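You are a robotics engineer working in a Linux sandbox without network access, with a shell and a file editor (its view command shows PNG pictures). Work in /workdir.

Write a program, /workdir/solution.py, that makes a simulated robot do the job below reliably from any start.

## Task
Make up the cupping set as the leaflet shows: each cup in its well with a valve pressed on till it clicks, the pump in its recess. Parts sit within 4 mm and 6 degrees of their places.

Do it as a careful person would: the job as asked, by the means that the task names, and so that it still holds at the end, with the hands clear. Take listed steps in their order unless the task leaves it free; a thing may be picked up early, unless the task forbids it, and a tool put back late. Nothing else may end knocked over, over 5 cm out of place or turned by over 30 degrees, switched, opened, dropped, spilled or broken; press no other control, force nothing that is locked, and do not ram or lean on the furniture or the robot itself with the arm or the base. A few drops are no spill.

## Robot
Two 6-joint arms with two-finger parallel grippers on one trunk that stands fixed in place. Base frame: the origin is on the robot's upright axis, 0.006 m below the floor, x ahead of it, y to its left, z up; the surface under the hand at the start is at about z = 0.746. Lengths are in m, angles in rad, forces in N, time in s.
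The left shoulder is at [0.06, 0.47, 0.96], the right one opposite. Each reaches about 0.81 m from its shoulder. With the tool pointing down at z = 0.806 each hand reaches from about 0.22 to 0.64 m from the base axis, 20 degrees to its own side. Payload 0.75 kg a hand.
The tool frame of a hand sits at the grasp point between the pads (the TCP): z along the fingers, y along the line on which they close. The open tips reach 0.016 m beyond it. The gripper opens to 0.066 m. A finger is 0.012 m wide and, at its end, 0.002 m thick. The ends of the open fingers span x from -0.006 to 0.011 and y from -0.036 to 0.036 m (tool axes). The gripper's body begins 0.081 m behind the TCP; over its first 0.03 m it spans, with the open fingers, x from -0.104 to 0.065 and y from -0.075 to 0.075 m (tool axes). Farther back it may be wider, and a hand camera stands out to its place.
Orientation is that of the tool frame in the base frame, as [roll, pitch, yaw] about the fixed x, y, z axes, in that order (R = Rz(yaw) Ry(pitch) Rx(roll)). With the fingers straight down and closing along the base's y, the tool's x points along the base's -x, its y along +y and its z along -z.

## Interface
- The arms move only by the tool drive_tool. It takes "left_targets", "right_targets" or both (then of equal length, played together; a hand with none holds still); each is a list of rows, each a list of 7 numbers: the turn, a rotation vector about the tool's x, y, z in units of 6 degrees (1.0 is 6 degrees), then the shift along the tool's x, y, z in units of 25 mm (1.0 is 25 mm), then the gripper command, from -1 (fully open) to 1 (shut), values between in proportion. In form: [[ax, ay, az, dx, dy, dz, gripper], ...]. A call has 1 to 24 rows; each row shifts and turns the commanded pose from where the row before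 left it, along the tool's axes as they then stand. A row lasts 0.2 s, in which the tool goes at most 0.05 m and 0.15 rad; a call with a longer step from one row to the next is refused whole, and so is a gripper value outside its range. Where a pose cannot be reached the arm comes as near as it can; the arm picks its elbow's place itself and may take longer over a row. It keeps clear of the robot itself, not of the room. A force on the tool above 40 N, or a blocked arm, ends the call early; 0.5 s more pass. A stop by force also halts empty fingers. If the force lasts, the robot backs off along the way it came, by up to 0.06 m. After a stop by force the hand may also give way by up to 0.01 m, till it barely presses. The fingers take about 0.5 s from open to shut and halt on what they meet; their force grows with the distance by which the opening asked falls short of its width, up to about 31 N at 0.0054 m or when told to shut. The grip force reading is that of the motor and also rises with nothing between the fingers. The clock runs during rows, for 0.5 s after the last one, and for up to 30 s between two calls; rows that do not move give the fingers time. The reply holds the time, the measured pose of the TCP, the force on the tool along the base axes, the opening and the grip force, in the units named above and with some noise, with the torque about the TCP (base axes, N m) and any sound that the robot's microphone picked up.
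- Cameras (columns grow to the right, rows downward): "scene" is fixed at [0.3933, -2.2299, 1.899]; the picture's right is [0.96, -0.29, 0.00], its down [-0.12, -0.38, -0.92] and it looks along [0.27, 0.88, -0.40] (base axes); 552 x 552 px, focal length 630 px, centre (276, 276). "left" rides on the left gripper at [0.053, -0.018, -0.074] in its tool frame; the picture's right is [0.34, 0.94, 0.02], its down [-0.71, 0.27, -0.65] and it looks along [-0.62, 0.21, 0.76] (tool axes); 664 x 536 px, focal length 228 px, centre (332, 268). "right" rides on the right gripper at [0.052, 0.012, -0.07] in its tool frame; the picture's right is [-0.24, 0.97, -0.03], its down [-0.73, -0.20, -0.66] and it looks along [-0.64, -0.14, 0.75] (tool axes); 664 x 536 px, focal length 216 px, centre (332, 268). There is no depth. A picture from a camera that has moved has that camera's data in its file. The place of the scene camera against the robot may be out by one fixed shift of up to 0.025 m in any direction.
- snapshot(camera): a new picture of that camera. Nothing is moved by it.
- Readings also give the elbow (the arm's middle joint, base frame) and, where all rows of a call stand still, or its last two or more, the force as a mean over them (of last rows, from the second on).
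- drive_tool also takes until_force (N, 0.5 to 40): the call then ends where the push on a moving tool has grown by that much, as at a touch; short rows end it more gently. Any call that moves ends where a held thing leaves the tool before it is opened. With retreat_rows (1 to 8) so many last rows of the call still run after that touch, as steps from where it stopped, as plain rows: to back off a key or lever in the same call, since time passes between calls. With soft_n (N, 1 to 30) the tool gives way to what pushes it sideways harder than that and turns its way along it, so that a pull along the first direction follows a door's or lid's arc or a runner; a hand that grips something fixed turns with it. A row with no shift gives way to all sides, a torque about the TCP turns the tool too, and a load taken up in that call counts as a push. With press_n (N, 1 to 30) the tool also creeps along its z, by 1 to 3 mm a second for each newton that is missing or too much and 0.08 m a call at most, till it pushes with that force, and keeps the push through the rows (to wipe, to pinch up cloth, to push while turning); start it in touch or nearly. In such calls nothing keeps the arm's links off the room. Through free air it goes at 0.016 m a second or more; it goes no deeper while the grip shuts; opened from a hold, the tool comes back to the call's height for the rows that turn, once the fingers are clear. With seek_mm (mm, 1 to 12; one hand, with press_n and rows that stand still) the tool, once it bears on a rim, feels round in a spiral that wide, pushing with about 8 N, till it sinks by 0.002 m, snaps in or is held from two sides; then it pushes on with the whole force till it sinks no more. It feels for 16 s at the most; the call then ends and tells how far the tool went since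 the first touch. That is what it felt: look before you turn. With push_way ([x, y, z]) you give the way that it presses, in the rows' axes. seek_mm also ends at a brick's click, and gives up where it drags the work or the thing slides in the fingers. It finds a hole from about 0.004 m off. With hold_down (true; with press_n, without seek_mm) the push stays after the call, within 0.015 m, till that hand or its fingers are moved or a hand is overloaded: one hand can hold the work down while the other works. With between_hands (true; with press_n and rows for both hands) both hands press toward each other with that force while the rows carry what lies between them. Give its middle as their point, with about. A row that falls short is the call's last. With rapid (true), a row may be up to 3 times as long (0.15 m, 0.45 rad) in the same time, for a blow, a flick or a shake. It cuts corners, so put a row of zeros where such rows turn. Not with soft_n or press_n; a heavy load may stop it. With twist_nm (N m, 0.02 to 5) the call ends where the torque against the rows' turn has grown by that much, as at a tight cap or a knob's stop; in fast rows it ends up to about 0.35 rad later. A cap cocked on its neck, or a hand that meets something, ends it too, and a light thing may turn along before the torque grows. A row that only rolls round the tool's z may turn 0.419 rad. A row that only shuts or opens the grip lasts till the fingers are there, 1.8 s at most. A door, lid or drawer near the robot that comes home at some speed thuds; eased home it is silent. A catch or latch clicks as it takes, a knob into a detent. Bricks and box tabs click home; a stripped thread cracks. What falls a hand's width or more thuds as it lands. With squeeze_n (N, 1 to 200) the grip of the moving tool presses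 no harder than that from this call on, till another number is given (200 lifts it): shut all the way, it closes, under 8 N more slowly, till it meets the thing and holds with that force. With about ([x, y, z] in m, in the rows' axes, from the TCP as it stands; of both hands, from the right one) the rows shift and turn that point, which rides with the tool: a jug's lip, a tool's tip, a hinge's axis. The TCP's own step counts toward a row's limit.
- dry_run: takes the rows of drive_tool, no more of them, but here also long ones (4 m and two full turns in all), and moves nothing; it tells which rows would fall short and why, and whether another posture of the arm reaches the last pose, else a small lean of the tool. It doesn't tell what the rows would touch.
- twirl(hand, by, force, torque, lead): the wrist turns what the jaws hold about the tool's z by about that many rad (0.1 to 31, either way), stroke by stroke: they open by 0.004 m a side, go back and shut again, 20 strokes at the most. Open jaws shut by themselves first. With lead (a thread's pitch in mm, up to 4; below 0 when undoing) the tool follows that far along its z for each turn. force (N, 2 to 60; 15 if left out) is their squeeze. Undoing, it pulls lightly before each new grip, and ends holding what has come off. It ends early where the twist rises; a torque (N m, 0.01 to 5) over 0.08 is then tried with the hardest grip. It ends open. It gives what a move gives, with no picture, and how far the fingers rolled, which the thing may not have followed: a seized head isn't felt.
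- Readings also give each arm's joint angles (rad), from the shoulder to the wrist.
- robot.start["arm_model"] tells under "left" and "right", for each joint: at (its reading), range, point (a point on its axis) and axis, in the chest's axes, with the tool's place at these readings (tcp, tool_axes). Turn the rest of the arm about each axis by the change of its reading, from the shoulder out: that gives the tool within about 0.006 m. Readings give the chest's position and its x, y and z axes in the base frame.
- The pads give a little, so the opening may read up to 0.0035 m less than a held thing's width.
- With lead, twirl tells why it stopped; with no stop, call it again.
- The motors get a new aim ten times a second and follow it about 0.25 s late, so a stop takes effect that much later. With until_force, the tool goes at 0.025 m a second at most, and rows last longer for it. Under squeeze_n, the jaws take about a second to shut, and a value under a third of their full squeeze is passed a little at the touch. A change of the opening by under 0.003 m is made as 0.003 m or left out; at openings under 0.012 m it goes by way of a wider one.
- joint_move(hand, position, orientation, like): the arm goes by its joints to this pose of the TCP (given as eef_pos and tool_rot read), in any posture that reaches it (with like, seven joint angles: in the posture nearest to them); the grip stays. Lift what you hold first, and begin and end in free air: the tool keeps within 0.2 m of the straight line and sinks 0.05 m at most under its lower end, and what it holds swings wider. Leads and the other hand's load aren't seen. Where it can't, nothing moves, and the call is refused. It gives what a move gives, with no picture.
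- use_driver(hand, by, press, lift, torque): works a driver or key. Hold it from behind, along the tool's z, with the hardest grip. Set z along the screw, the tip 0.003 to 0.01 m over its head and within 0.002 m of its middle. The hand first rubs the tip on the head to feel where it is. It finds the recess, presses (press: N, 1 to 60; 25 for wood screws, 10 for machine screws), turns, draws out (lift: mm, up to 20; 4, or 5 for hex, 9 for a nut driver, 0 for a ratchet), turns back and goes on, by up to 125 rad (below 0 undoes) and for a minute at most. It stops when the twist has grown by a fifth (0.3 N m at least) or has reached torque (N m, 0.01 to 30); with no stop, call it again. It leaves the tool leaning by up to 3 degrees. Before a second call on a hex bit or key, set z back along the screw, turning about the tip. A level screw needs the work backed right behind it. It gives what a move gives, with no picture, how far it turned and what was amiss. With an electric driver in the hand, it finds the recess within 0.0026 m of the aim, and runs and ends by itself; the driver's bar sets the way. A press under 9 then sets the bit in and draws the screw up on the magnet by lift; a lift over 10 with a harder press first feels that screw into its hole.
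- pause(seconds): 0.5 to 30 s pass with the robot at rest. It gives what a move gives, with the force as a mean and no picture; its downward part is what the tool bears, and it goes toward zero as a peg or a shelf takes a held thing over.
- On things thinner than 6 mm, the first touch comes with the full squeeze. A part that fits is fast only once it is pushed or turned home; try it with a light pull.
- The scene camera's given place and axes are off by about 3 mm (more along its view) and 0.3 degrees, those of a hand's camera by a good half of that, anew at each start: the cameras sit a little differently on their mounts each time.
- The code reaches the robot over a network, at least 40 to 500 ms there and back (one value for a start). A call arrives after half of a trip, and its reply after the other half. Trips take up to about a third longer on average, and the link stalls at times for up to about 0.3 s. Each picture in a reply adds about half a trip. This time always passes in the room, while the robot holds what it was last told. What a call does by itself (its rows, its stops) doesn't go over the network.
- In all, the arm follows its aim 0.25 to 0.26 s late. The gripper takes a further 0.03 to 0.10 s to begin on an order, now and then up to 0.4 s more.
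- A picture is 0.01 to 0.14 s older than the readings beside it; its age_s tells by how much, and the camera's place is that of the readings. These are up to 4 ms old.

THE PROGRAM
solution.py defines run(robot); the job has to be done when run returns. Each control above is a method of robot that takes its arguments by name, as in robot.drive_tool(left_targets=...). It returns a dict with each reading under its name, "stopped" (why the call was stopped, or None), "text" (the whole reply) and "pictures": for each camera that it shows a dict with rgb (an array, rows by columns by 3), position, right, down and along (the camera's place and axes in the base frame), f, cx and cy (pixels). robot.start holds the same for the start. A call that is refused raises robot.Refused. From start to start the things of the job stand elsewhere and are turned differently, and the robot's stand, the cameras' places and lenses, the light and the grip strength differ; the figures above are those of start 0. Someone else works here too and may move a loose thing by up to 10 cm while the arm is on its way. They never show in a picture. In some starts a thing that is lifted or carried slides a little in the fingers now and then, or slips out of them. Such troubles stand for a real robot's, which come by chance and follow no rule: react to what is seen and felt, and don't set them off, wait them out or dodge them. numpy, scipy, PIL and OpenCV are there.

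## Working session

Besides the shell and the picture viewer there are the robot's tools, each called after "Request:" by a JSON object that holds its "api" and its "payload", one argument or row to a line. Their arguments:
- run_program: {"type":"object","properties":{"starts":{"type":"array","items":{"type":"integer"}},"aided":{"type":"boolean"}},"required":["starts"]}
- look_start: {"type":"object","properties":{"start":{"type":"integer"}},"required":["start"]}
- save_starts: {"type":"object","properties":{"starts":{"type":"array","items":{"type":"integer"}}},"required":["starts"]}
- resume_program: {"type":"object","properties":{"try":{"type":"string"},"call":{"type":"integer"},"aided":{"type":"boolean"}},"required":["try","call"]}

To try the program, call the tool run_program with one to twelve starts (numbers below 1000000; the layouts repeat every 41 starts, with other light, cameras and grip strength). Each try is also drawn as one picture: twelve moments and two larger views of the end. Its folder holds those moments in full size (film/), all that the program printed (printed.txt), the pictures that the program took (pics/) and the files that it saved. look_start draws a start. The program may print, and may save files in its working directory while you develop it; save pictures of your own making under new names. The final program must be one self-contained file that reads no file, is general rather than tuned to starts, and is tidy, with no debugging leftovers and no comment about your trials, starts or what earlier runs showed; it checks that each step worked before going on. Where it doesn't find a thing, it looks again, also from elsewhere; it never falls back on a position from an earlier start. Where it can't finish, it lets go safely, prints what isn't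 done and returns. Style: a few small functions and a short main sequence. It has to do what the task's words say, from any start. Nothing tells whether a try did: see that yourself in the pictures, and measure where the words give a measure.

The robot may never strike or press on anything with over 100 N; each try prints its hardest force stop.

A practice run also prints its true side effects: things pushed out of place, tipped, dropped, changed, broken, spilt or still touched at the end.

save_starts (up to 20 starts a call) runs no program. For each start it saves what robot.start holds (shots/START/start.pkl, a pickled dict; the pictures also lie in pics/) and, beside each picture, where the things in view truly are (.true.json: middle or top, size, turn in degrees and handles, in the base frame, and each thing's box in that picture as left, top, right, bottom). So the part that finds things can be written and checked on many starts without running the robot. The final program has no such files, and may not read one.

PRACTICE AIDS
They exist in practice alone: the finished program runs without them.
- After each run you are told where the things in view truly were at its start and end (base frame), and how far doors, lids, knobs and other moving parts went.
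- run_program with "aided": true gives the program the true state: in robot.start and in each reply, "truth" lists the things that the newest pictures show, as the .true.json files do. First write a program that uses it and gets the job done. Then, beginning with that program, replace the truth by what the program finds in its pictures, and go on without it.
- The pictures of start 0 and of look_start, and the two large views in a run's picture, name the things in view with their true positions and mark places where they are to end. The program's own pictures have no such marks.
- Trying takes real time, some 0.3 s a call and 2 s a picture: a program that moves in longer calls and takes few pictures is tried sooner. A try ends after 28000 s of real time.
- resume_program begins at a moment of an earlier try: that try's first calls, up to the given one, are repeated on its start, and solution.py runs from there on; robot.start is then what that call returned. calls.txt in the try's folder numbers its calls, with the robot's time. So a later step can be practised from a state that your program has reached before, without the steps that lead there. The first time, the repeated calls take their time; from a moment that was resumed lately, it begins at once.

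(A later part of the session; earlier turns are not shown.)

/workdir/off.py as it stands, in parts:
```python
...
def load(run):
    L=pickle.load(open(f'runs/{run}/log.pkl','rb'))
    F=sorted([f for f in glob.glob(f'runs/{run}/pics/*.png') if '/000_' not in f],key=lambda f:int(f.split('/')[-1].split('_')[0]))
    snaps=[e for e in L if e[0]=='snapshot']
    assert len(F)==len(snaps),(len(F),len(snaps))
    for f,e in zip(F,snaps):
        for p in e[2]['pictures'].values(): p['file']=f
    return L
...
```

View /tmp/m.png

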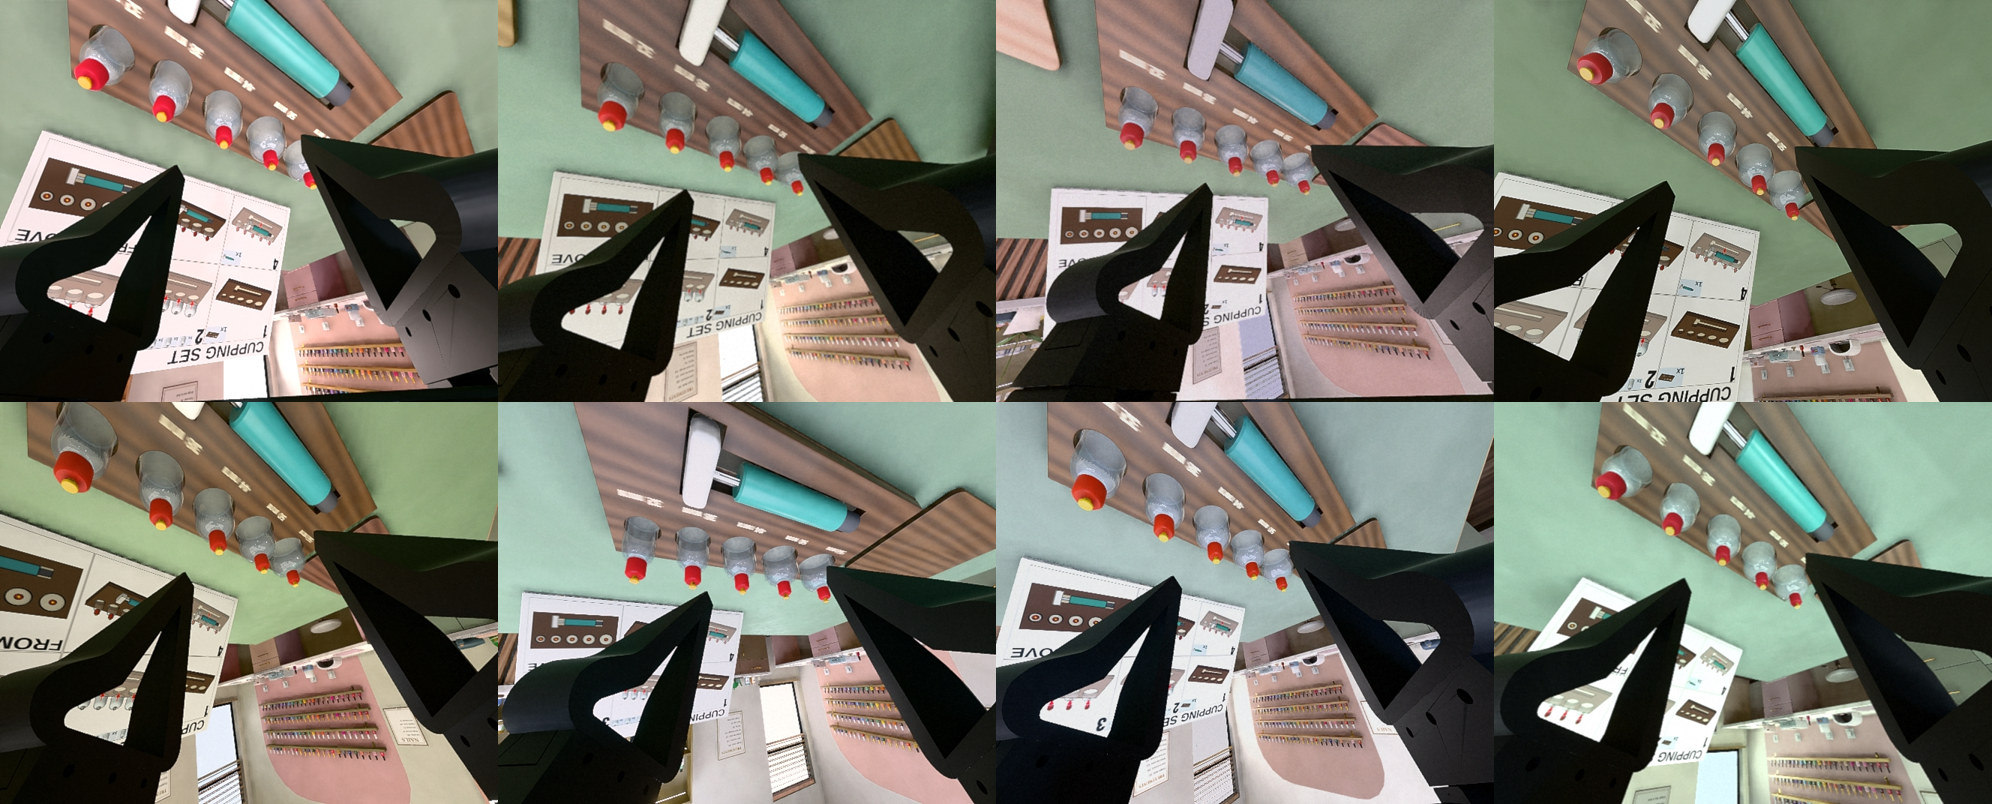

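View /workdir/runs/036_start2003/film.png

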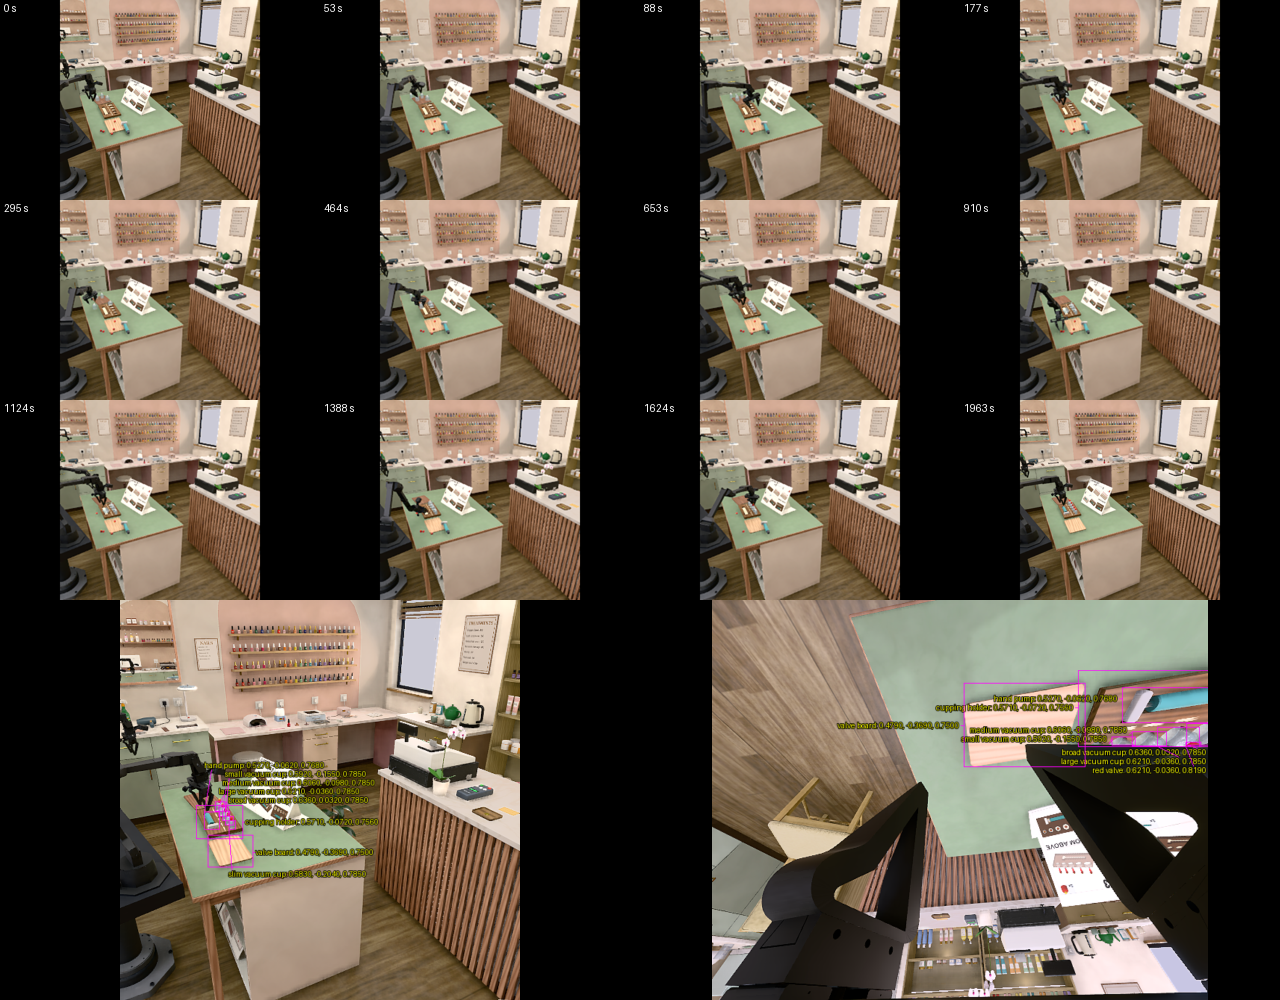

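```bash
cd /workdir && python3 - <<'E'
import numpy as np
O=[]
for l in open('ends.txt').read().splitlines():
    h,c,p,v=(np.array(x.split(),float) for x in l.split('|'));a=np.radians(h[4]);R=np.array([[np.cos(a),-np.sin(a)],[np.sin(a),np.cos(a)]])
    c=c.reshape(5,3);e=(c[:,:2]-h[1:3])@R-np.c_[[-115,-45.5,18,75.5,127],[40]*5];O.append(e)
O=np.array(O)
print(O.mean(0).round(2));print(O.min(0).round(1));print(O.max(0).round(1))
E
head -5 runs/036_start2003/calls.txt; grep -n "joint_move" runs/036_start2003/calls.txt; cat pm.py; cat tr.py | head -30
```

```text
[[-0.1   0.35]
 [ 0.18  0.2 ]
 [ 0.16 -0.24]
 [-0.37 -0.04]
 [-0.23  0.35]]
[[-1.9 -2. ]
 [-1.5 -1.3]
 [-2.2 -1.6]
 [-2.  -2. ]
 [-1.8 -1.1]]
[[1.9 3. ]
 [1.5 2. ]
 [1.4 1.7]
 [1.  1.6]
 [1.6 2.4]]
1 1.4 s joint_move
2 3.1 s joint_move
3 6.7 s drive_tool
4 7.0 s snapshot
5 11.4 s drive_tool
1:1 1.4 s joint_move
2:2 3.1 s joint_move
349:349 879.5 s joint_move
352:352 884.6 s joint_move
407:407 1045.2 s joint_move
409:409 1047.7 s joint_move
425:425 1087.4 s joint_move
427:427 1089.9 s joint_move
515:515 1333.0 s joint_move
518:518 1337.9 s joint_move
# montage of a try's own pictures: RUN lo hi step [cols] [width]
from PIL import Image,ImageDraw
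import glob,sys,os
lo,hi,st=map(int,sys.argv[2:5]);cols=int(sys.argv[5]) if len(sys.argv)>5 else 6;w=int(sys.argv[6]) if len(sys.argv)>6 else 240;h=w*536//664
F=[f for f in sorted(glob.glob(f'runs/{sys.argv[1]}/pics/*.png')) if lo<=int(os.path.basename(f).split('_')[0])<=hi and 'scene' not in f][::st]
M=Image.new('RGB',(w*cols,h*-(-len(F)//cols)))
for k,f in enumerate(F):
    im=Image.open(f).convert('RGB').resize((w,h));ImageDraw.Draw(im).text((3,3),os.path.basename(f)[:-4],fill=(255,0,0));M.paste(im,(k%cols*w,k//cols*h))
M.save('/tmp/m.png');print(len(F),M.size)
import sys,pickle,numpy as np
L=pickle.load(open(f'runs/{sys.argv[1]}/log.pkl','rb'));seen=set()
for i in range(int(sys.argv[2]),min(len(L),int(sys.argv[3]))):
    r=L[i][2]
    for t in (r.get('truth') or []) if isinstance(r,dict) else []:
        k=(t['name'],*np.round(t['centre'],3).tolist())
        if sys.argv[4] in t['name'] and k not in seen: seen.add(k);print(i,k,t['yaw'],t.get('tilt'))
```

```bash
cd /workdir && sed -n 335,430p runs/036_start2003/calls.txt | awk '{printf "%s:%s:%s ", $1,$2,substr($4,1,4)}'; echo; ls runs/036_start2003/pics | wc -l; ls runs/036_start2003/pics | sed -n 380,470p | tr '\n' ' '
```

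```text
335:861.6:driv 336:863.5:driv 337:865.3:driv 338:867.1:driv 339:868.9:driv 340:871.0:driv 341:871.3:snap 342:871.8:snap 343:873.3:driv 344:874.3:driv 345:875.4:driv 346:876.4:driv 347:877.4:driv 348:878.4:driv 349:879.5:join 350:880.9:driv 351:883.5:driv 352:884.6:join 353:886.0:driv 354:890.7:driv 355:895.2:driv 356:898.4:driv 357:902.9:driv 358:904.7:driv 359:906.5:driv 360:908.3:driv 361:910.0:driv 362:912.2:driv 363:931.9:driv 364:935.7:driv 365:936.0:snap 366:942.0:driv 367:943.8:driv 368:944.1:snap 369:952.5:driv 370:952.8:snap 371:954.8:driv 372:956.6:driv 373:958.9:driv 374:960.7:driv 375:962.3:driv 376:964.8:driv 377:969.9:driv 378:973.1:driv 379:975.0:driv 380:976.8:driv 381:978.6:driv 382:980.2:driv 383:982.5:driv 384:988.8:driv 385:994.5:driv 386:995.5:driv 387:995.8:snap 388:1002.0:driv 389:1003.4:driv 390:1003.7:snap 391:1010.2:driv 392:1013.4:driv 393:1013.7:snap 394:1015.8:driv 395:1017.6:driv 396:1019.9:driv 397:1021.5:driv 398:1023.9:driv 399:1027.7:driv 400:1032.7:driv 401:1035.0:driv 402:1039.9:driv 403:1040.2:snap 404:1040.9:snap 405:1041.4:snap 406:1044.1:driv 407:1045.2:join 408:1046.6:driv 409:1047.7:join 410:1049.1:driv 411:1054.0:driv 412:1059.8:driv 413:1061.2:driv 414:1063.0:driv 415:1064.8:driv 416:1066.7:driv 417:1068.3:driv 418:1070.5:driv 419:1073.9:driv 420:1074.2:snap 421:1080.3:driv 422:1083.3:driv 423:1083.6:snap 424:1086.3:driv 425:1087.4:join 426:1088.8:driv 427:1089.9:join 428:1091.3:driv 429:1097.0:driv 430:1098.8:driv 
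412
812_right.png 819_left.json 819_left.png 820_right.json 820_right.png 833_left.json 833_left.png 834_right.json 834_right.png 837_right.json 837_right.png 840_right.json 840_right.png 842_right.json 842_right.png 856_left.json 856_left.png 857_right.json 857_right.png 858_left.json 858_left.png 861_right.json 861_right.png 862_left.json 862_left.png 872_right.json 872_right.png 873_left.json 873_left.png 877_left.json 877_left.png 880_right.json 880_right.png 
```

```bash
cd /workdir && python3 pm.py 036_start2003 340 500 1 6 320
```

```text
33 (1920, 1548)
```

View /tmp/m.png

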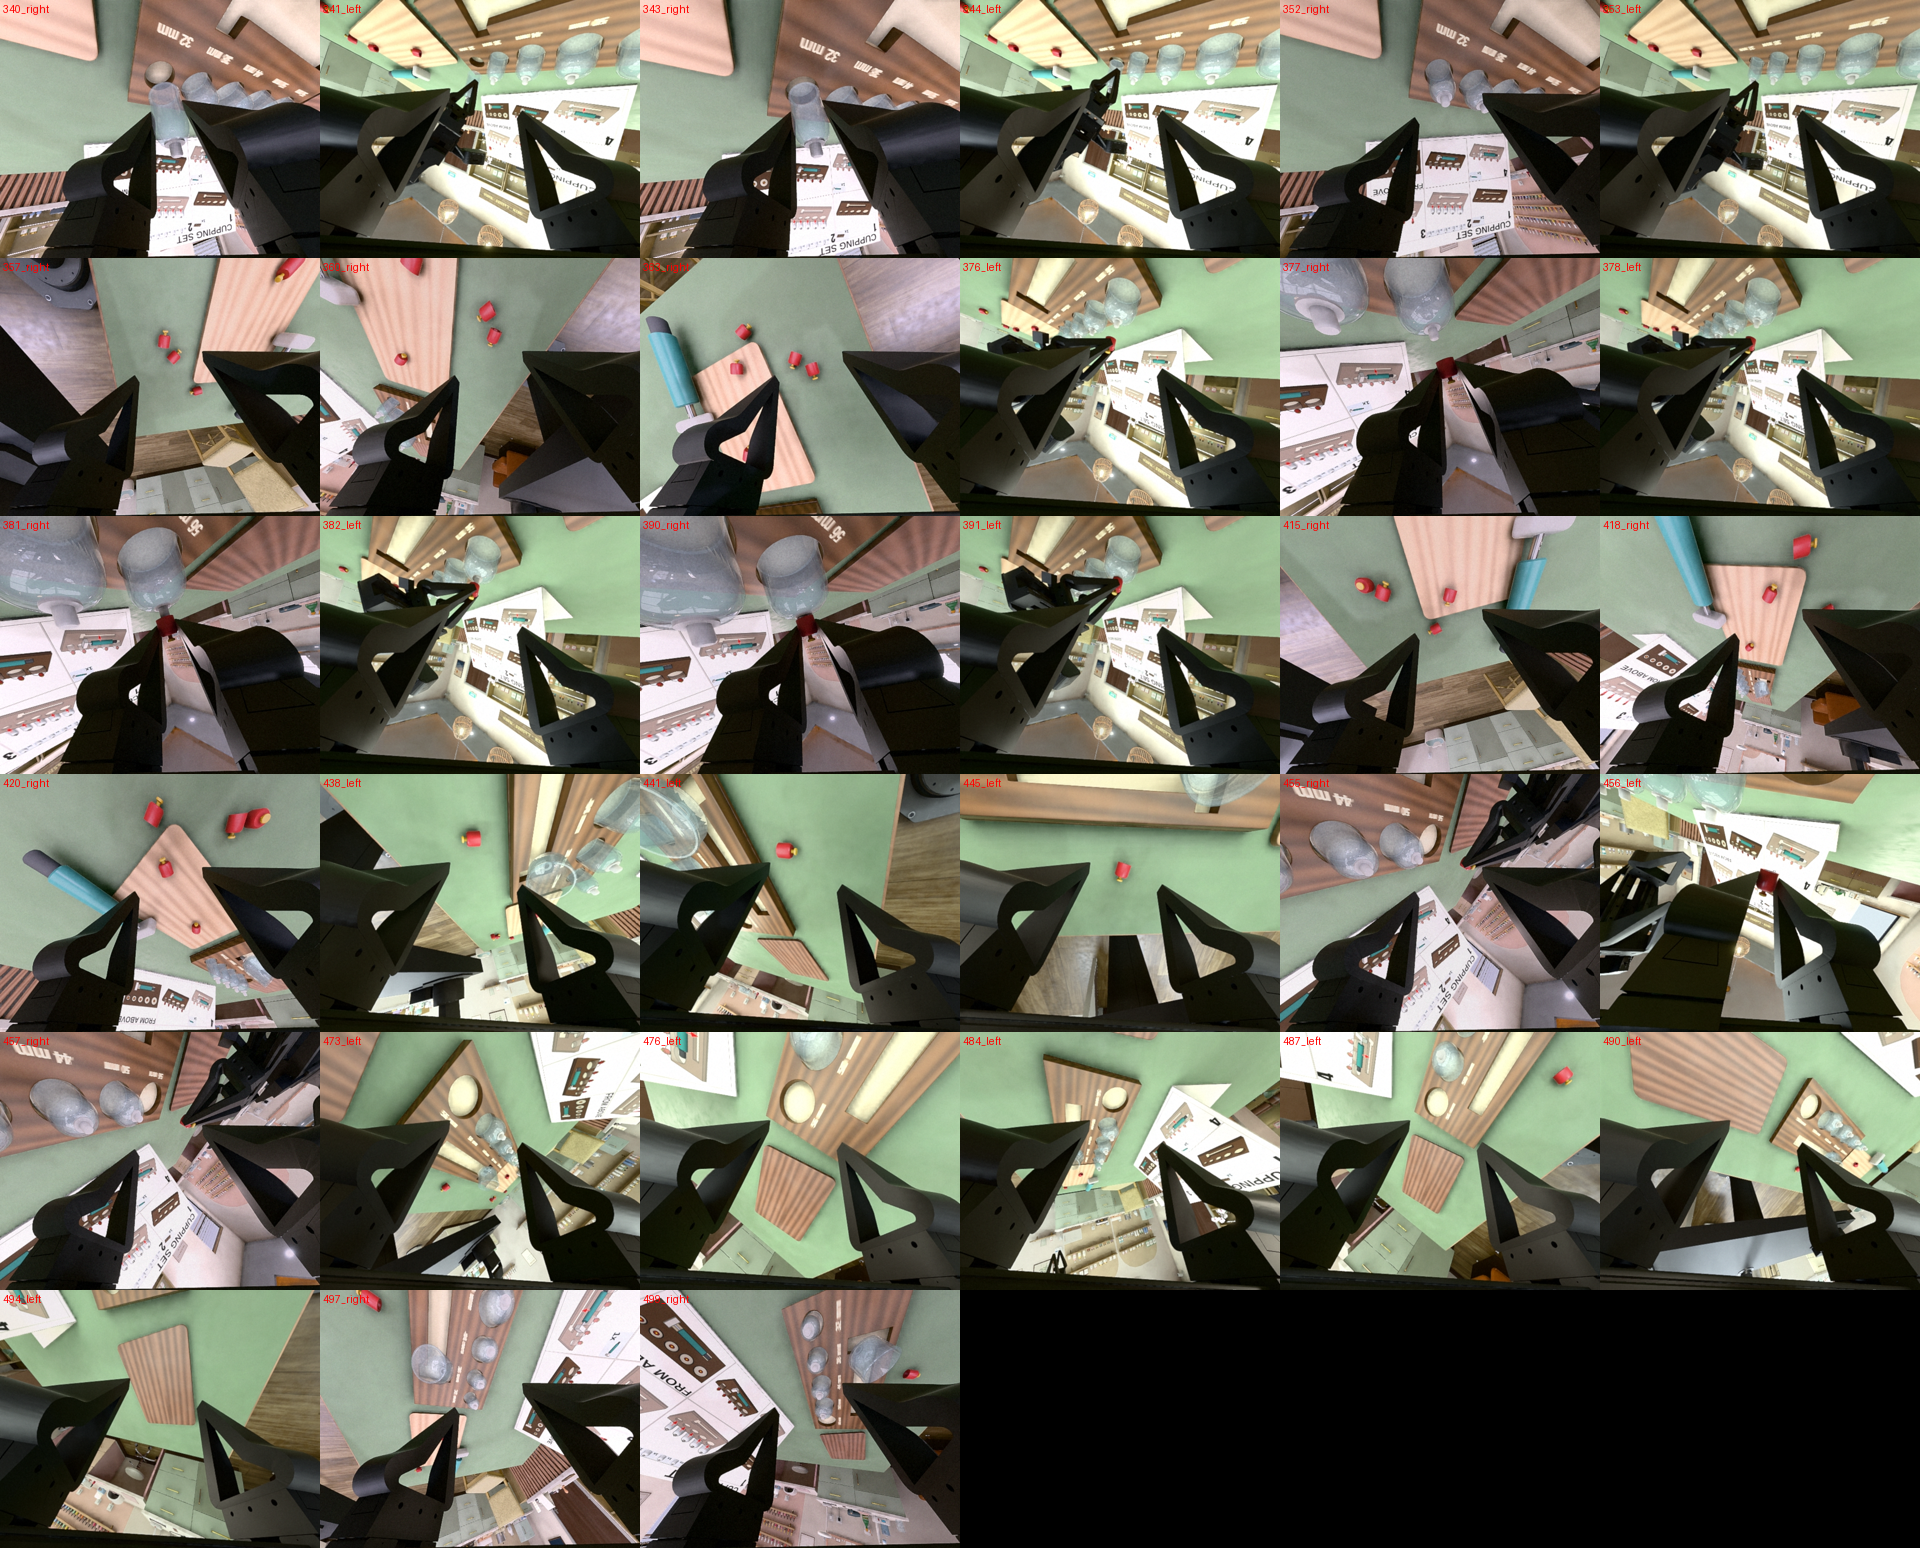

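```bash
cd /workdir && cp solution.py /workdir/final036.py && cat > solution.py <<'E'
def run(robot):
    print(robot.start['text'][:1500])
    robot.drive_tool(right_targets=[[0,0,0,0,0,0,1]]*2)
    robot.snapshot(camera='left'); robot.snapshot(camera='right')
E
```

```text
(no output)
```

Request:
{"api": "resume_program", "payload": {
  "try": "036_start2003",
  "call": 348
}}

```text
start 2003: the program ran to its end; ended at 881 s after 3 calls; force stops 0; side effects: vac small valve is still touched; picture: runs/037_start2003/film.png
truly, at the start (base frame, m): cupping holder middle [0.57, -0.071, 0.756], turned -103.0 degrees; broad vacuum cup middle [0.68, 0.191, 0.786], turned 117.0 degrees; large vacuum cup middle [0.582, 0.256, 0.786], turned -95.0 degrees; medium vacuum cup middle [0.66, 0.298, 0.786], turned 52.0 degrees; hand pump middle [0.523, -0.506, 0.769], turned 72.0 degrees; red valve middle [0.497, -0.335, 0.762], turned -48.0 degrees; red valve middle [0.352, -0.409, 0.753], turned 126.0 degrees; red valve middle [0.427, -0.453, 0.762], turned -38.0 degrees; red valve middle [0.339, -0.381, 0.753], turned 162.0 degrees; red valve middle [0.386, -0.491, 0.754], turned -88.0 degrees; valve board middle [0.479, -0.369, 0.75], turned -102.0 degrees
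truly, at the end (base frame, m): cupping holder middle [0.571, -0.072, 0.756], turned -103.0 degrees; broad vacuum cup middle [0.636, 0.031, 0.785], turned 74.0 degrees; large vacuum cup middle [0.621, -0.037, 0.785], turned -121.0 degrees; medium vacuum cup middle [0.607, -0.097, 0.785], turned 2.0 degrees; small vacuum cup middle [0.593, -0.155, 0.785], turned -76.0 degrees; slim vacuum cup middle [0.583, -0.204, 0.785], turned 73.0 degrees; hand pump middle [0.523, -0.506, 0.769], turned 72.0 degrees; red valve middle [0.352, -0.409, 0.753], turned 126.0 degrees; red valve middle [0.427, -0.453, 0.762], turned -38.0 degrees; red valve middle [0.636, 0.031, 0.82], turned -157.0 degrees; red valve middle [0.386, -0.491, 0.754], turned -88.0 degrees; vacuum cup board middle [0.627, 0.25, 0.75], turned -95.0 degrees; cupping set leaflet middle [0.875, -0.16, 0.878], turned -90.0 degrees; valve board middle [0.479, -0.369, 0.75], turned -102.0 degrees
time_s: 878.4
left_eef_pos: [0.6166, 0.1156, 0.9019]
left_tool_rot: [-3.13, 0.813, 1.997]
left_force: [-4.6, 2.0, -0.4]
left_moment: [0.03, 0.07, -0.06]
left_opening: 0.0656
left_grasp_force: 0.1
left_joint angles: [0.417, 0.808, 0.0, 1.047, 0.768, 0.787, -1.152]
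left_elbow: [0.296, 0.3649, 1.124]
right_eef_pos: [0.6329, 0.0242, 0.8285]
right_tool_rot: [3.081, 0.979, -2.494]
right_force: [7.9, 7.0, 15.7]
right_moment: [0.13, -0.05, 0.03]
right_opening: 0.016
right_grasp_force: 32.9
right_joint angles: [0.709, 1.19, 0.0, 0.639, 0.028, 0.333, 0.007]
right_elbow: [0.288, -0.274, 1.0161]
right hand out of reach, approached as far as the arm can: row 1 (row 1: joint 2 at its end (1 is at the shoulder); short by 0.01 m and 0.017 rad)
right joints allow a turn about the tool's z of: [2.967, -2.967]
chest position: [-0.0001, -0.0, 0.9601]
chest axes: [[1.0, 0.0, 0.0002], [0.0, 1.0, -0.0001], [-0.0002, 0.0001, 1.0]]
```

```bash
cd /workdir && cp final036.py solution.py && python3 - <<'E'
import pickle,glob,numpy as np
s=pickle.load(open(sorted(glob.glob('shots/*/start.pkl'))[0],'rb'))
print(s['arm_model']['right']['range'])
mx=[]
for d in sorted(glob.glob('runs/0[23]*/log.pkl')):
    try: L=pickle.load(open(d,'rb'))
    except Exception as e: continue
    best=0;st=[]
    for i,x in enumerate(L):
        r=x[2]
        if isinstance(r,dict) and 'left_joint angles' in r:
            best=max(best,r['left_joint angles'][1],r['right_joint angles'][1])
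            if 'out of reach' in r.get('text',''):
                st.append((i,[l for l in r['text'].splitlines() if 'out of reach' in l][0][-90:]))
    if best>1.13 or st: print(d[5:-8],best,st[:3])
E
cat build.py | head -60
```

```text
[[-3.05433, 3.05433], [-1.81514, 1.22173], [0.0, 0.0], [0.03491, 3.10669], [-3.05433, 3.05433], [-1.8326, 2.19911], [-3.05433, 3.05433]]
020_start25 1.166 []
023_start14 1.077 [(168, " 7 (row 7: the arm can't take that pose from this posture; short by 0.006 m and 0.017 rad)")]
023_start15 1.056 [(457, " 6 (row 6: the arm can't take that pose from this posture; short by 0.018 m and 0.052 rad)")]
023_start30 1.168 []
023_start32 1.134 []
024_start109 1.098 [(455, " 6 (row 6: the arm can't take that pose from this posture; short by 0.029 m and 0.105 rad)")]
024_start146 1.133 []
024_start38 1.136 []
024_start62 1.175 []
024_start87 1.206 [(599, " 8 (row 8: the arm can't take that pose from this posture; short by 0.017 m and 0.052 rad)")]
024_start95 1.157 []
025_start205 1.154 []
025_start208 1.147 []
026_start210 1.201 []
026_start213 1.059 [(340, "ow 5 (row 5: the arm can't take that pose from this posture; short by 0.03 m and 0.07 rad)")]
027_start218 1.145 []
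027_start226 1.178 []
028_start230 1.164 [(528, " 7 (row 7: the arm can't take that pose from this posture; short by 0.023 m and 0.105 rad)")]
028_start234 1.199 []
029_start224 1.089 [(419, " 5 (row 5: the arm can't take that pose from this posture; short by 0.008 m and 0.017 rad)")]
029_start271 1.161 []
030_start237 1.143 []
030_start239 1.086 [(332, "w 6 (row 6: the arm can't take that pose from this posture; short by 0.021 m and 0.07 rad)")]
030_start240 1.196 []
030_start269 1.107 [(398, " 7 (row 7: the arm can't take that pose from this posture; short by 0.014 m and 0.105 rad)")]
033_start1013 1.18 []
033_start1014 1.15 [(334, " 6 (row 6: the arm can't take that pose from this posture; short by 0.032 m and 0.087 rad)")]
033_start1018 1.236 []
033_start1019 1.199 [(349, 'n: row 1 (row 1: joint 2 at its end (1 is at the shoulder); short by 0.01 m and 0.017 rad)')]
034_start1013 1.161 []
034_start1023 1.072 [(219, "0 (row 10: the arm can't take that pose from this posture; short by 0.028 m and 0.052 rad)")]
034_start62 1.138 []
034_start87 1.204 []
035_start1030 1.206 []
035_start1031 1.108 [(387, "w 7 (row 7: the arm can't take that pose from this posture; short by 0.01 m and 0.017 rad)")]
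035_start1032 1.087 [(416, "w 6 (row 6: the arm can't take that pose from this posture; short by 0.01 m and 0.017 rad)"), (464, " 7 (row 7: the arm can't take that pose from this posture; short by 0.006 m and 0.052 rad)")]
035_start62 1.15 []
import sys,glob,re
def source(dev=True,extra=None):
    s=''.join(open(f).read() for f in sorted(glob.glob('/workdir/src/[0-9]*.py')))
    if dev: return s+(open(extra).read() if extra else '')+open('/workdir/dev.py').read()
    return re.sub(r'(?m)^ *(dbg|keep)\(.*\n','',s).rstrip()+'\n'
if __name__=='__main__':
    open('/workdir/solution.py','w').write(source(sys.argv[1]=='dev',*sys.argv[2:]))
```

```bash
cd /workdir && grep -n "def press" -A16 src/80_job.py; grep -n "def plan_move" -B2 -A28 src/60_plan.py; cat n.sh; cat c.py; ls states | head; cat state.py | head -40; cat lay.py | head -30
```

```text
90:def press(arm):
91-    """Push the held valve down, harder and harder until it clicks, and ease off again."""
92-    slack = arm.command
93-    for _ in range(14):
94-        if arm.clicked() or arm.sensed('force')[2] > 33:
95-            break
96-        arm.push(-4.5 * UP)
97-    dbg('pressed', _, arm.sensed('force'), arm.clicked())
98-    arm.drive(arm.rows(arm.command, slack, 0.01))
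99-    arm.command = slack
100-    return arm.clicked()
101-
102-
103-def slide_in(bench, arm, seat):
104-    """Lower the held part into or onto its seat. Whenever it catches, lift it and aim anew, a little to one side."""
105-    def go_to(height, **options):
106-        return arm.place(shift(z=height) @ aim, arm.hold, seat is not PUMP_SEAT, **options)[2]
77-
78-
79:def plan_move(bench, parts, seat, direct=True):
80-    """The best move of one of some parts: straight to a seat, or to a spot from where another grip gets it there."""
81-    def by_way_of(pose, rough):
82-        stops = grip_costs(bench, part, pose, rough)
83-        leg = best_leg(part, picks[part], stops)
84-        risk = 15 * max(0, 0.09 - read_map(bench.inland, pose[None, :3, 3])[0])
85-        return leg._replace(cost=leg.cost + risk + min(best_leg(part, stops, ends, seat).cost, 9))
86-
87-    def lowest(table):
88-        return min(costs.min() for costs, _ in table.values())
89-
90-    picks = {part: grip_costs(bench, part, part.pose) for part in parts}
91-    ends = grip_costs(bench, parts[0], let_go_pose(bench, seat))
92-    plans = [best_leg(part, picks[part], ends, seat) for part in parts]
93-    plans = [plan if direct else plan._replace(cost=np.inf) for plan in plans]
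94-    for part in sorted(parts, key=lambda part: lowest(picks[part])):
95-        if min(plans, key=first).cost > lowest(picks[part]) + lowest(ends) + 1.2:
96-            poses = sorted(spare_poses(bench, part), key=lambda pose: by_way_of(pose, True).cost)
97-            plans += [by_way_of(pose, False) for pose in poses[:4] + poses[4:40:6]]
98-    return min(plans, key=first)
99-
100-
# n.sh run lo hi [exclude]
awk -F'[][]' -v a=$2 -v b=$3 '$2>=a && $2<=b' runs/$1/notes.txt | grep -Ev "${4:-register}" | cut -c1-150
import sys,pickle,numpy as np
L=pickle.load(open(f'runs/{sys.argv[1]}/log.pkl','rb'))
for i in range(int(sys.argv[2]),int(sys.argv[3])+1):
    n,kw,r=L[i]
    if n=='snapshot' or isinstance(r,str): print(i,n,r if isinstance(r,str) else kw);continue
    h=kw.get('hand') or ('left' if 'left_targets' in kw else 'right')
    extra=[l for l in r['text'].split('\n') if not l.startswith(('time_s','left_','right_','chest','right joints','left joints'))]
    print(i,h[0],n[:5],len(kw.get(h+'_targets',[])),r[h+'_eef_pos'],r[h+'_joint angles'],r[h+'_force'],r[h+'_opening'],extra)
020_start17_87.pkl
020_start65_135.pkl
kept_019_start105.pkl
kept_019_start22.pkl
kept_019_start31.pkl
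kept_019_start35.pkl
kept_019_start4.pkl
kept_019_start8.pkl
kept_019_start9.pkl
kept_020_start25.pkl
# state.py RUN CALL : replay a try with its own code and save the bench's knowledge at that call
import sys,pickle
import off
run_,stop=sys.argv[1],int(sys.argv[2])
G={};exec(open(f'runs/{run_}/solution.py').read(),G)
B=[];init=G['Bench'].__init__
def ini(s,r): init(s,r);B.append(s)
G['Bench'].__init__=ini
try: G['run'](off.Replay(off.load(run_),stop))
except off.End as e: print('end',e)
b=B[0]
S=dict(holder=b.holder,seen=b.seen,bare=b.bare,green=[b.green[a] for a in b.arms],
  arms=[dict(error=a.error,mount=a.mount,given_mount=a.given_mount,lag=a.lag,command=a.command,opening=a.opening,span=a.span,taken_at=a.taken_at,hold=a.hold) for a in b.arms],
  held=[b.parts.index(a.part) if a.part else None for a in b.arms],
  parts=[dict(pose=p.pose,last_seen=p.last_seen,failures=p.failures,moves=p.moves) for p in b.parts],
  seats=[G['SEATS'].index(p.seat) if p.seat else None for p in b.parts])
pickle.dump(S,open(f'states/{run_}_{stop}.pkl','wb'))
print(G['NOTES'][-2:])
import json,glob,pickle
def things(s):
    out={}
    for f in glob.glob(f'shots/{s}/pics/*.true.json'):
        for t in json.load(open(f))['things']:
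            out[(t['name'],tuple(t['centre']))]=t
    return list(out.values())
if __name__=='__main__':
  for s in range(43):
    d=pickle.load(open(f'shots/{s}/start.pkl','rb'))
    print('==',s,d['left_eef_pos'],d['right_eef_pos'],'scene',d['pictures']['scene']['position'],d['pictures']['scene']['f'],d['pictures']['left']['f'],d['pictures']['right']['f'])
    print('  '+'; '.join(f"{t['name'].replace(' vacuum cup','').replace('red valve','v').replace('cupping ','')} {t['centre']} y{t['yaw']:.0f}"+(f" T{t['tilt']}" if t['tilt'] else '') for t in things(s)))
```

```bash
cd /workdir && bash n.sh 033_start1019 325 420 | cut -c1-200 | head -50; ls -t t*.py | head -5; for f in $(grep -l "plan_move\|choose_move" t*.py x*.py a*.py); do echo $f $(wc -l < $f) $(head -1 $f | cut -c1-100); done
```

```text
[325] shut 0.016 0.017 33.4
[326] route right True [63, 90, 123, 116]
[329] route left False [319, 159]
[333] cup [(0.8), (0.78)] [ 1.1 -0.9 -0.4] | true [0, 0, 1] T0
[333] held [(0.92), (0.96)] 0.94 0.95 [-0.1 0.2 -2.1] [ 2.4 1.1 -0.1] | true [0, 0, 1] T1
[336] cup [(0.79), (0.7)] [0.5 0.4 0.6] | true [0, 1, 2] T0
[336] held [(0.94), (0.92)] 0.96 0.97 [-0.7 -0.2 0.3] [ 2. 1.2 -0. ] | true [0, 0, 1] T1
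[339] above [-0. 0.9 11.7] [0.72, 1.18, 0.64, -0.0, 0.35, 0.01]
[340] sinks 7.1 1.8
[341] sinks 0.0 2.0
[341] lowered True [-0.3 -1. 0. ] [-5.8 -5. 2. ]
[343] cup [(0.47), (0.6)] [0. 0.2 1. ] | true [-1, 1, 2] T0
[343] held [(0.93), (0.96)] 0.95 0.96 [-0.3 0.2 -0.1] [ 2. 1.1 -0.1] | true [0, 0, 1] T1
[343] offset [1.5 0.6]
[349] SETBACK the right arm stalled
[354] route left False [156, 316]
[355] route right True [90, 83, 75, 61]
[360] set down [-0.1 0.6 -0.1] [-1.4 -0.7 2.6]
[362] route right False [62, 94]
[364] route right False [95, 100]
[367] refine valve 0.93 0.94 [-0.4 -1.4 -2.5] [-0.75, -0.66, -0.0] | true [0, -1, 1] T90
[367] refine valve 0.94 0.94 [0. 0. 0.] [-0.75, -0.66, -0.0] | true [0, -1, 0] T90
[367] PLAN the valve on the broad cup 1.91 right relay 0.017 tilts [6, 6] [ 500.1 -333. 768.3] [441.2 -16. 760.4]
[367] route right False [99, 78]
[369] refine valve 0.94 0.94 [-0. 0.3 0.3] [-0.75, -0.66, -0.03] | true [0, 0, 0] T90
[374] at pick [-0.7 -0.6 -1.2] [-3.5 -1.1 0.5]
[375] shut 0.016 0.017 32.8
[376] route right True [74, 70, 65]
[380] set down [-0.2 -1.4 -0.7] [0.6 1.4 0.6]
[382] route right False [51, 162, 316]
[384] route left False [316, 249, 92]
[387] route left False [90, 83]
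[390] refine valve 0.01 0.01 [-15.6 5.1 0.1] [0.81, -0.59, 0.0] | true [54, 79, 1] T90
[390] SETBACK the valve is not where it was expected
[395] route left False [111, 259, 316]
[397] route right False [320, 271, 181]
[400] route right False [179, 187]
[403] found valve 0.97 [388.3 -87.8 749.4] [-0.04, -1.0, -0.07]
[403] route right False [186, 95]
[406] route right False [95, 99]
[409] refine valve 0.93 0.94 [-0.1 -0.8 -0.6] [-0.63, -0.77, 0.05] | true [0, -1, 0] T90
[409] refine valve 0.93 0.93 [-0.1 -0. -0.6] [-0.63, -0.78, 0.05] | true [0, 0, 0] T90
[409] PLAN the valve on the large cup 1.49 right relay 0.017 tilts [1, 1] [ 425.5 -455.1 767.9] [ 410.2 -183.6 760.2]
[409] route right False [99, 78]
[412] refine valve 0.95 1.0 [-0. -0.2 -0.8] [-0.63, -0.78, 0.07] | true [0, -1, 0] T90
[414] at pick [ 0.3 -0.2 -0.8] [1.2 0.1 1.1]
[415] shut 0.016 0.017 33.1
[416] route right True [75, 65]
[419] set down [-2.1 -1.2 -1.7] [-0.5 -0.7 1.7]
t71.py
t70.py
t69.py
t68.py
t67.py
t27.py 20 # mock: routes for all carries
t39.py 12 from t28 import __pycache__ a1.py a10.py a11.py a2.py a3.py a4.py a5.py a6.py a7.py a8.py a9.py build.py c.py cal.pkl chk.py close0.pkl dev.py e_.py ed.py ends.txt final036.py lay.py mem.py mock.sh mont.py n.sh off.py pics pm.py q.sh resume.py rp.py runs s.sh shots solution.py src src018 src019 src020 src023 src024 src025 src026 src027 src028 src029 src031 src033 src034 src035 start0 state.py states t1.py t10.py t11.py t12.py t13.py t14.py t15.py t16.py t17.py t18.py t19.py t2.py t20.py t21.py t22.py t23.py t24.py t25.py t26.py t27.py t28.py t29.py t3.py t30.py t31.py t32.py t33.py t34.py t35.py t36.py t37.py t38.py t39.py t4.py t40.py t41.py t42.py t43.py t44.py t45.py t46.py t47.py t48.py t49.py t5.py t50.py t51.py t52.py t53.py t54.py t55.py t56.py t57.py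 t58.py t59.py t6.py t60.py t61.py t62.py t63.py t64.py t65.py t66.py t67.py t68.py t69.py t7.py t70.py t71.py t8.py t9.py tr.py v.py x1.py x2.py xlib.py zoom.py
t5.py 33 from off import __pycache__ a1.py a10.py a11.py a2.py a3.py a4.py a5.py a6.py a7.py a8.py a9.py build.py c.py cal.pkl chk.py close0.pkl dev.py e_.py ed.py ends.txt final036.py lay.py mem.py mock.sh mont.py n.sh off.py pics pm.py q.sh resume.py rp.py runs s.sh shots solution.py src src018 src019 src020 src023 src024 src025 src026 src027 src028 src029 src031 src033 src034 src035 start0 state.py states t1.py t10.py t11.py t12.py t13.py t14.py t15.py t16.py t17.py t18.py t19.py t2.py t20.py t21.py t22.py t23.py t24.py t25.py t26.py t27.py t28.py t29.py t3.py t30.py t31.py t32.py t33.py t34.py t35.py t36.py t37.py t38.py t39.py t4.py t40.py t41.py t42.py t43.py t44.py t45.py t46.py t47.py t48.py t49.py t5.py t50.py t51.py t52.py t53.py t54.py t55.py t56.py t57.py t58.py t59.py t6.py t60.py t61.py t62.py t63.py t64.py t65.py t66.py t67.py t68.py t69.py t7.py t70.py t71.py t8.py t9.py tr.py v.py x1.py x2.py xlib.py zoom.py
```

```bash
cd /workdir && cat > t72.py <<'E'
import pickle,glob,re,numpy as np,collections
rows=[]
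for d in sorted(glob.glob('runs/0[23]*/notes.txt')):
    if int(d[5:8])<25: continue
    P=[(int(m[1]),int(m[2]),m[3]) for m in re.finditer(r'\[(\d+)\] pressed (\d+) .*(True|False)',open(d).read())]
    if not P: continue
    L=pickle.load(open(d.replace('notes.txt','log.pkl'),'rb'))
    for i,n,ok in P:
        if n==0: continue
        kw,r=L[i-n][1:];h='left' if 'left_targets' in kw else 'right'
        if not isinstance(r,dict): continue
        q=r[h+'_joint angles'];p=r[h+'_eef_pos']
        rows.append((q[1],d[5:-10],i,h,n,ok,round(np.hypot(p[0]-0.06,p[1]-(0.47 if h=='left' else -0.47)),3),q[3],q[5]))
print(len(rows),sorted(collections.Counter((r[4],r[5]) for r in rows).items()))
for r in sorted(rows)[-14:]: print(r)
print([r for r in rows if r[5]=='False'])
E
python3 t72.py; cat t28.py | head -50; cat t39.py; cat mock.sh
```

```text
import sys
from t3 import *
def setup(run_,at,hi):
    L=load(run_);b=Bench(Replay(L));restore(b,pickle.load(open(f'states/{run_}_{at}.pkl','rb')));V=views(L,b,at,hi);b.chart(V[0]);return L,b,V
if __name__=='__main__':
  ims=[]
  for run_,at,hi in(('020_start17',87,134),('020_start65',135,185)):
    L,b,V=setup(run_,at,hi);k=CUPS[2]
    t=[t for v in V for t in v.truth if 'medium' in t['name']][0];c=np.array(t['centre']);print(run_,t,len(V),b.parts[2].last_seen)
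    for n in range(2,len(V)+1,2):
        s=likely_spots(k,V[n-2:n],b.table()+BOARD);s2=likely_spots(k,V[:n],b.table()+BOARD)
        f=lambda s:(len(s),int(length(s-c).argmin()),round(length((s-c)[:,:2]).min()*1000),round(b.part_gaps(s)[length(s-c).argmin()]*1000)) if len(s) else None
        print(n,[round(length(v.pose[:3,3]-c),2) for v in V[n-2:n]],f(s),f(s2))
from t28 import *
import off
off.LOUD=True;np.set_printoptions(precision=2)
for run_,at,hi in(('020_start17',87,134),('020_start65',135,185)):
    L,b,V=setup(run_,at,hi);p=b.parts[2];recognise(b,[p],V[:2],.68);p.failures=1;k=p.kind
    for rough in (True,False):
        for a,(c,t) in grip_costs(b,p,p.pose,rough).items(): print(rough,a.side,np.flatnonzero(np.isfinite(c)),c[np.isfinite(c)])
    print('draw',np.flatnonzero(~np.isfinite(k.drawbacks)))
    plan,s,d=choose_move(b,CUP_SEATS[2]);print(plan.part.kind.name,round(plan.cost,2),plan.arm.side,plan.seat,plan.pick[:3,2:].T,plan.place[:3,2:].T)
    a=b.arms[0];tools=squared(a,k,p.pose)@k.spins@k.grips[:,None];c=tool_costs(b,a,p,tools,2*k.radius,True)
    for i in np.argsort(c.ravel())[:8]:
        t=tools.reshape(-1,4,4)[i];h=hand_points(2*k.radius+PLAY);g=b.gaps(carry(t,h),p);print(np.unravel_index(i,c.shape)[0],round(c.ravel()[i],2),t[2,1:3],g.min()*1000,h[g.argmin()]*1000)
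python3 t5.py $(seq 0 2 40) > /tmp/a.txt 2>&1 & python3 t5.py $(seq 1 2 40) > /tmp/b.txt 2>&1; wait; cat /tmp/a.txt /tmp/b.txt | sort -n | sed 's/  */ /g' | awk 'NF>4'Traceback (most recent call last):
  File "/workdir/t72.py", line 12, in <module>
    q=r[h+'_joint angles'];p=r[h+'_eef_pos']
      ~^^^^^^^^^^^^^^^^^^^
KeyError: 'right_joint angles'
```

```bash
cd /workdir && sed -i 's/kw,r=L\[i-n\]\[1:\]/kw,r=L[i-n+1][1:]/' t72.py && python3 t72.py; cat t5.py
```

```text
360 [((2, 'True'), 4), ((3, 'True'), 18), ((4, 'True'), 68), ((5, 'True'), 105), ((6, 'True'), 106), ((7, 'True'), 44), ((8, 'True'), 11), ((9, 'True'), 2), ((10, 'True'), 1), ((11, 'True'), 1)]
(1.019, '026_start212', 372, 'right', 4, 'True', np.float64(0.713), 1.166, -0.382)
(1.019, '034_start1022', 308, 'right', 7, 'True', np.float64(0.712), 0.93, 0.382)
(1.023, '027_start222', 306, 'right', 6, 'True', np.float64(0.702), 0.841, 0.585)
(1.028, '034_start1022', 264, 'right', 4, 'True', np.float64(0.691), 0.792, 0.719)
(1.028, '035_start1028', 317, 'right', 7, 'True', np.float64(0.707), 0.841, 0.545)
(1.03, '026_start217', 383, 'right', 4, 'True', np.float64(0.71), 1.203, -0.436)
(1.031, '025_start202', 271, 'right', 5, 'True', np.float64(0.689), 0.812, 0.705)
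(1.031, '026_start217', 297, 'right', 7, 'True', np.float64(0.679), 0.78, 0.808)
(1.04, '028_start235', 275, 'right', 6, 'True', np.float64(0.709), 0.827, 0.545)
(1.056, '025_start208', 333, 'right', 5, 'True', np.float64(0.709), 0.81, 0.559)
(1.061, '033_start1014', 291, 'right', 7, 'True', np.float64(0.71), 0.826, 0.524)
(1.115, '029_start271', 349, 'right', 5, 'True', np.float64(0.73), 0.733, 0.476)
(1.124, '028_start230', 399, 'right', 5, 'True', np.float64(0.729), 0.752, 0.445)
(1.194, '030_start240', 338, 'right', 5, 'True', np.float64(0.756), 0.635, 0.339)
[]
from off import *
import sys
def mock(s,rng):
    class R: start=pickle.load(open(f'shots/{s}/start.pkl','rb'))
    b=Bench(R);T=lay.things(s);H=[t for t in T if 'holder' in t['name']][0];b.holder=shift(*H['centre'])@shift(z=.011)@turn('z',np.radians(H['yaw']))
    loc=carry(inverse(b.holder),MAP);bare=(loc[...,1]>-.21)&(abs(loc[...,0])<.62)
    for t in T:
        if 'board' in t['name'] or 'holder' in t['name']:
            loc=carry(inverse(shift(*t['centre'])@turn('z',np.radians(t['yaw']))),MAP);bare&=(abs(loc[...,:2])>np.array(t['size'][:2])/2).any(-1);continue
        p=[p for p in b.parts if p.kind.name.split()[0] in t['name'] and p.pose is None]
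        if not p: continue
        p=p[0];k=p.kind
        if k is PUMP: p.pose=shift(*t['centre'])@turn('z',np.radians(t['yaw']))@turn('y',np.pi/2)@shift(z=-.0935)
        else: p.pose=shift(*t['centre'])@turn('z',np.radians(t['yaw'])+(t['centre'][2]<b.table()+.012)*np.pi/2*rng.choice([-1,1]))@turn('y',np.radians(t['tilt']))@shift(z=-k.height/2)
    bare&=MAP[...,0]>.18;b.room=ndimage.distance_transform_edt(bare)*CELL;b.inland=ndimage.distance_transform_edt(ndimage.binary_fill_holes(bare))*CELL
    b.parts=[p for p in b.parts if p.pose is not None]
    return b
if __name__=='__main__':
  for s in map(int,sys.argv[1:]):
    b=mock(s,np.random.default_rng(s));t0=time.time();out=[];n=0
    order=sorted(range(5),key=lambda i:-min(length(carry(b.holder,SEATS[i].pose[:3,3])-a.base[:3,3]) for a in b.arms))
    for seat in [SEATS[i] for i in order]+[SEATS[5+i] for i in order]+[PUMP_SEAT]:
        if not [p for p in b.parts if p.kind is seat.kind and not p.seat]: continue
        o=''
        for k in range(6):
            pl,se,direct=choose_move(b,seat);p=pl.part;d=length((p.middle()-b.nearest(p.middle()).base[:3,3])[:2])
            if pl.cost==np.inf: p.failures+=1;o+=f' INF({p.kind.name[:2]} d{d:.2f} {(carry(inverse(b.holder),p.middle())*1000).round()})' if k<1 else '!';continue
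            n+=1
            if pl.cost>2.2 or not direct: o+=f" {p.kind.name[:2]}{'' if p.pose[2,2]>.7 else '_'}{pl.arm.side[0]}{'' if pl.seat else '*'}{'' if direct else 'ASIDE'}{'g%d'%np.abs(np.array([[g[2,2],g[2,1],g[2,3]] for g in p.kind.grips])-(inverse(p.pose)@pl.pick)[2,[2,1,3]]).sum(1).argmin()} {pl.cost:.1f} d{d:.2f}"
            p.pose=pl.place@inverse(pl.pick)@p.pose
            if pl.seat: p.seat=seat;p.pose=b.holder@seat.pose;break
        if o: out.append(o)
    print(s,round(time.time()-t0),f'{n} moves/{len(b.parts)}',' |'.join(out),flush=True)
```

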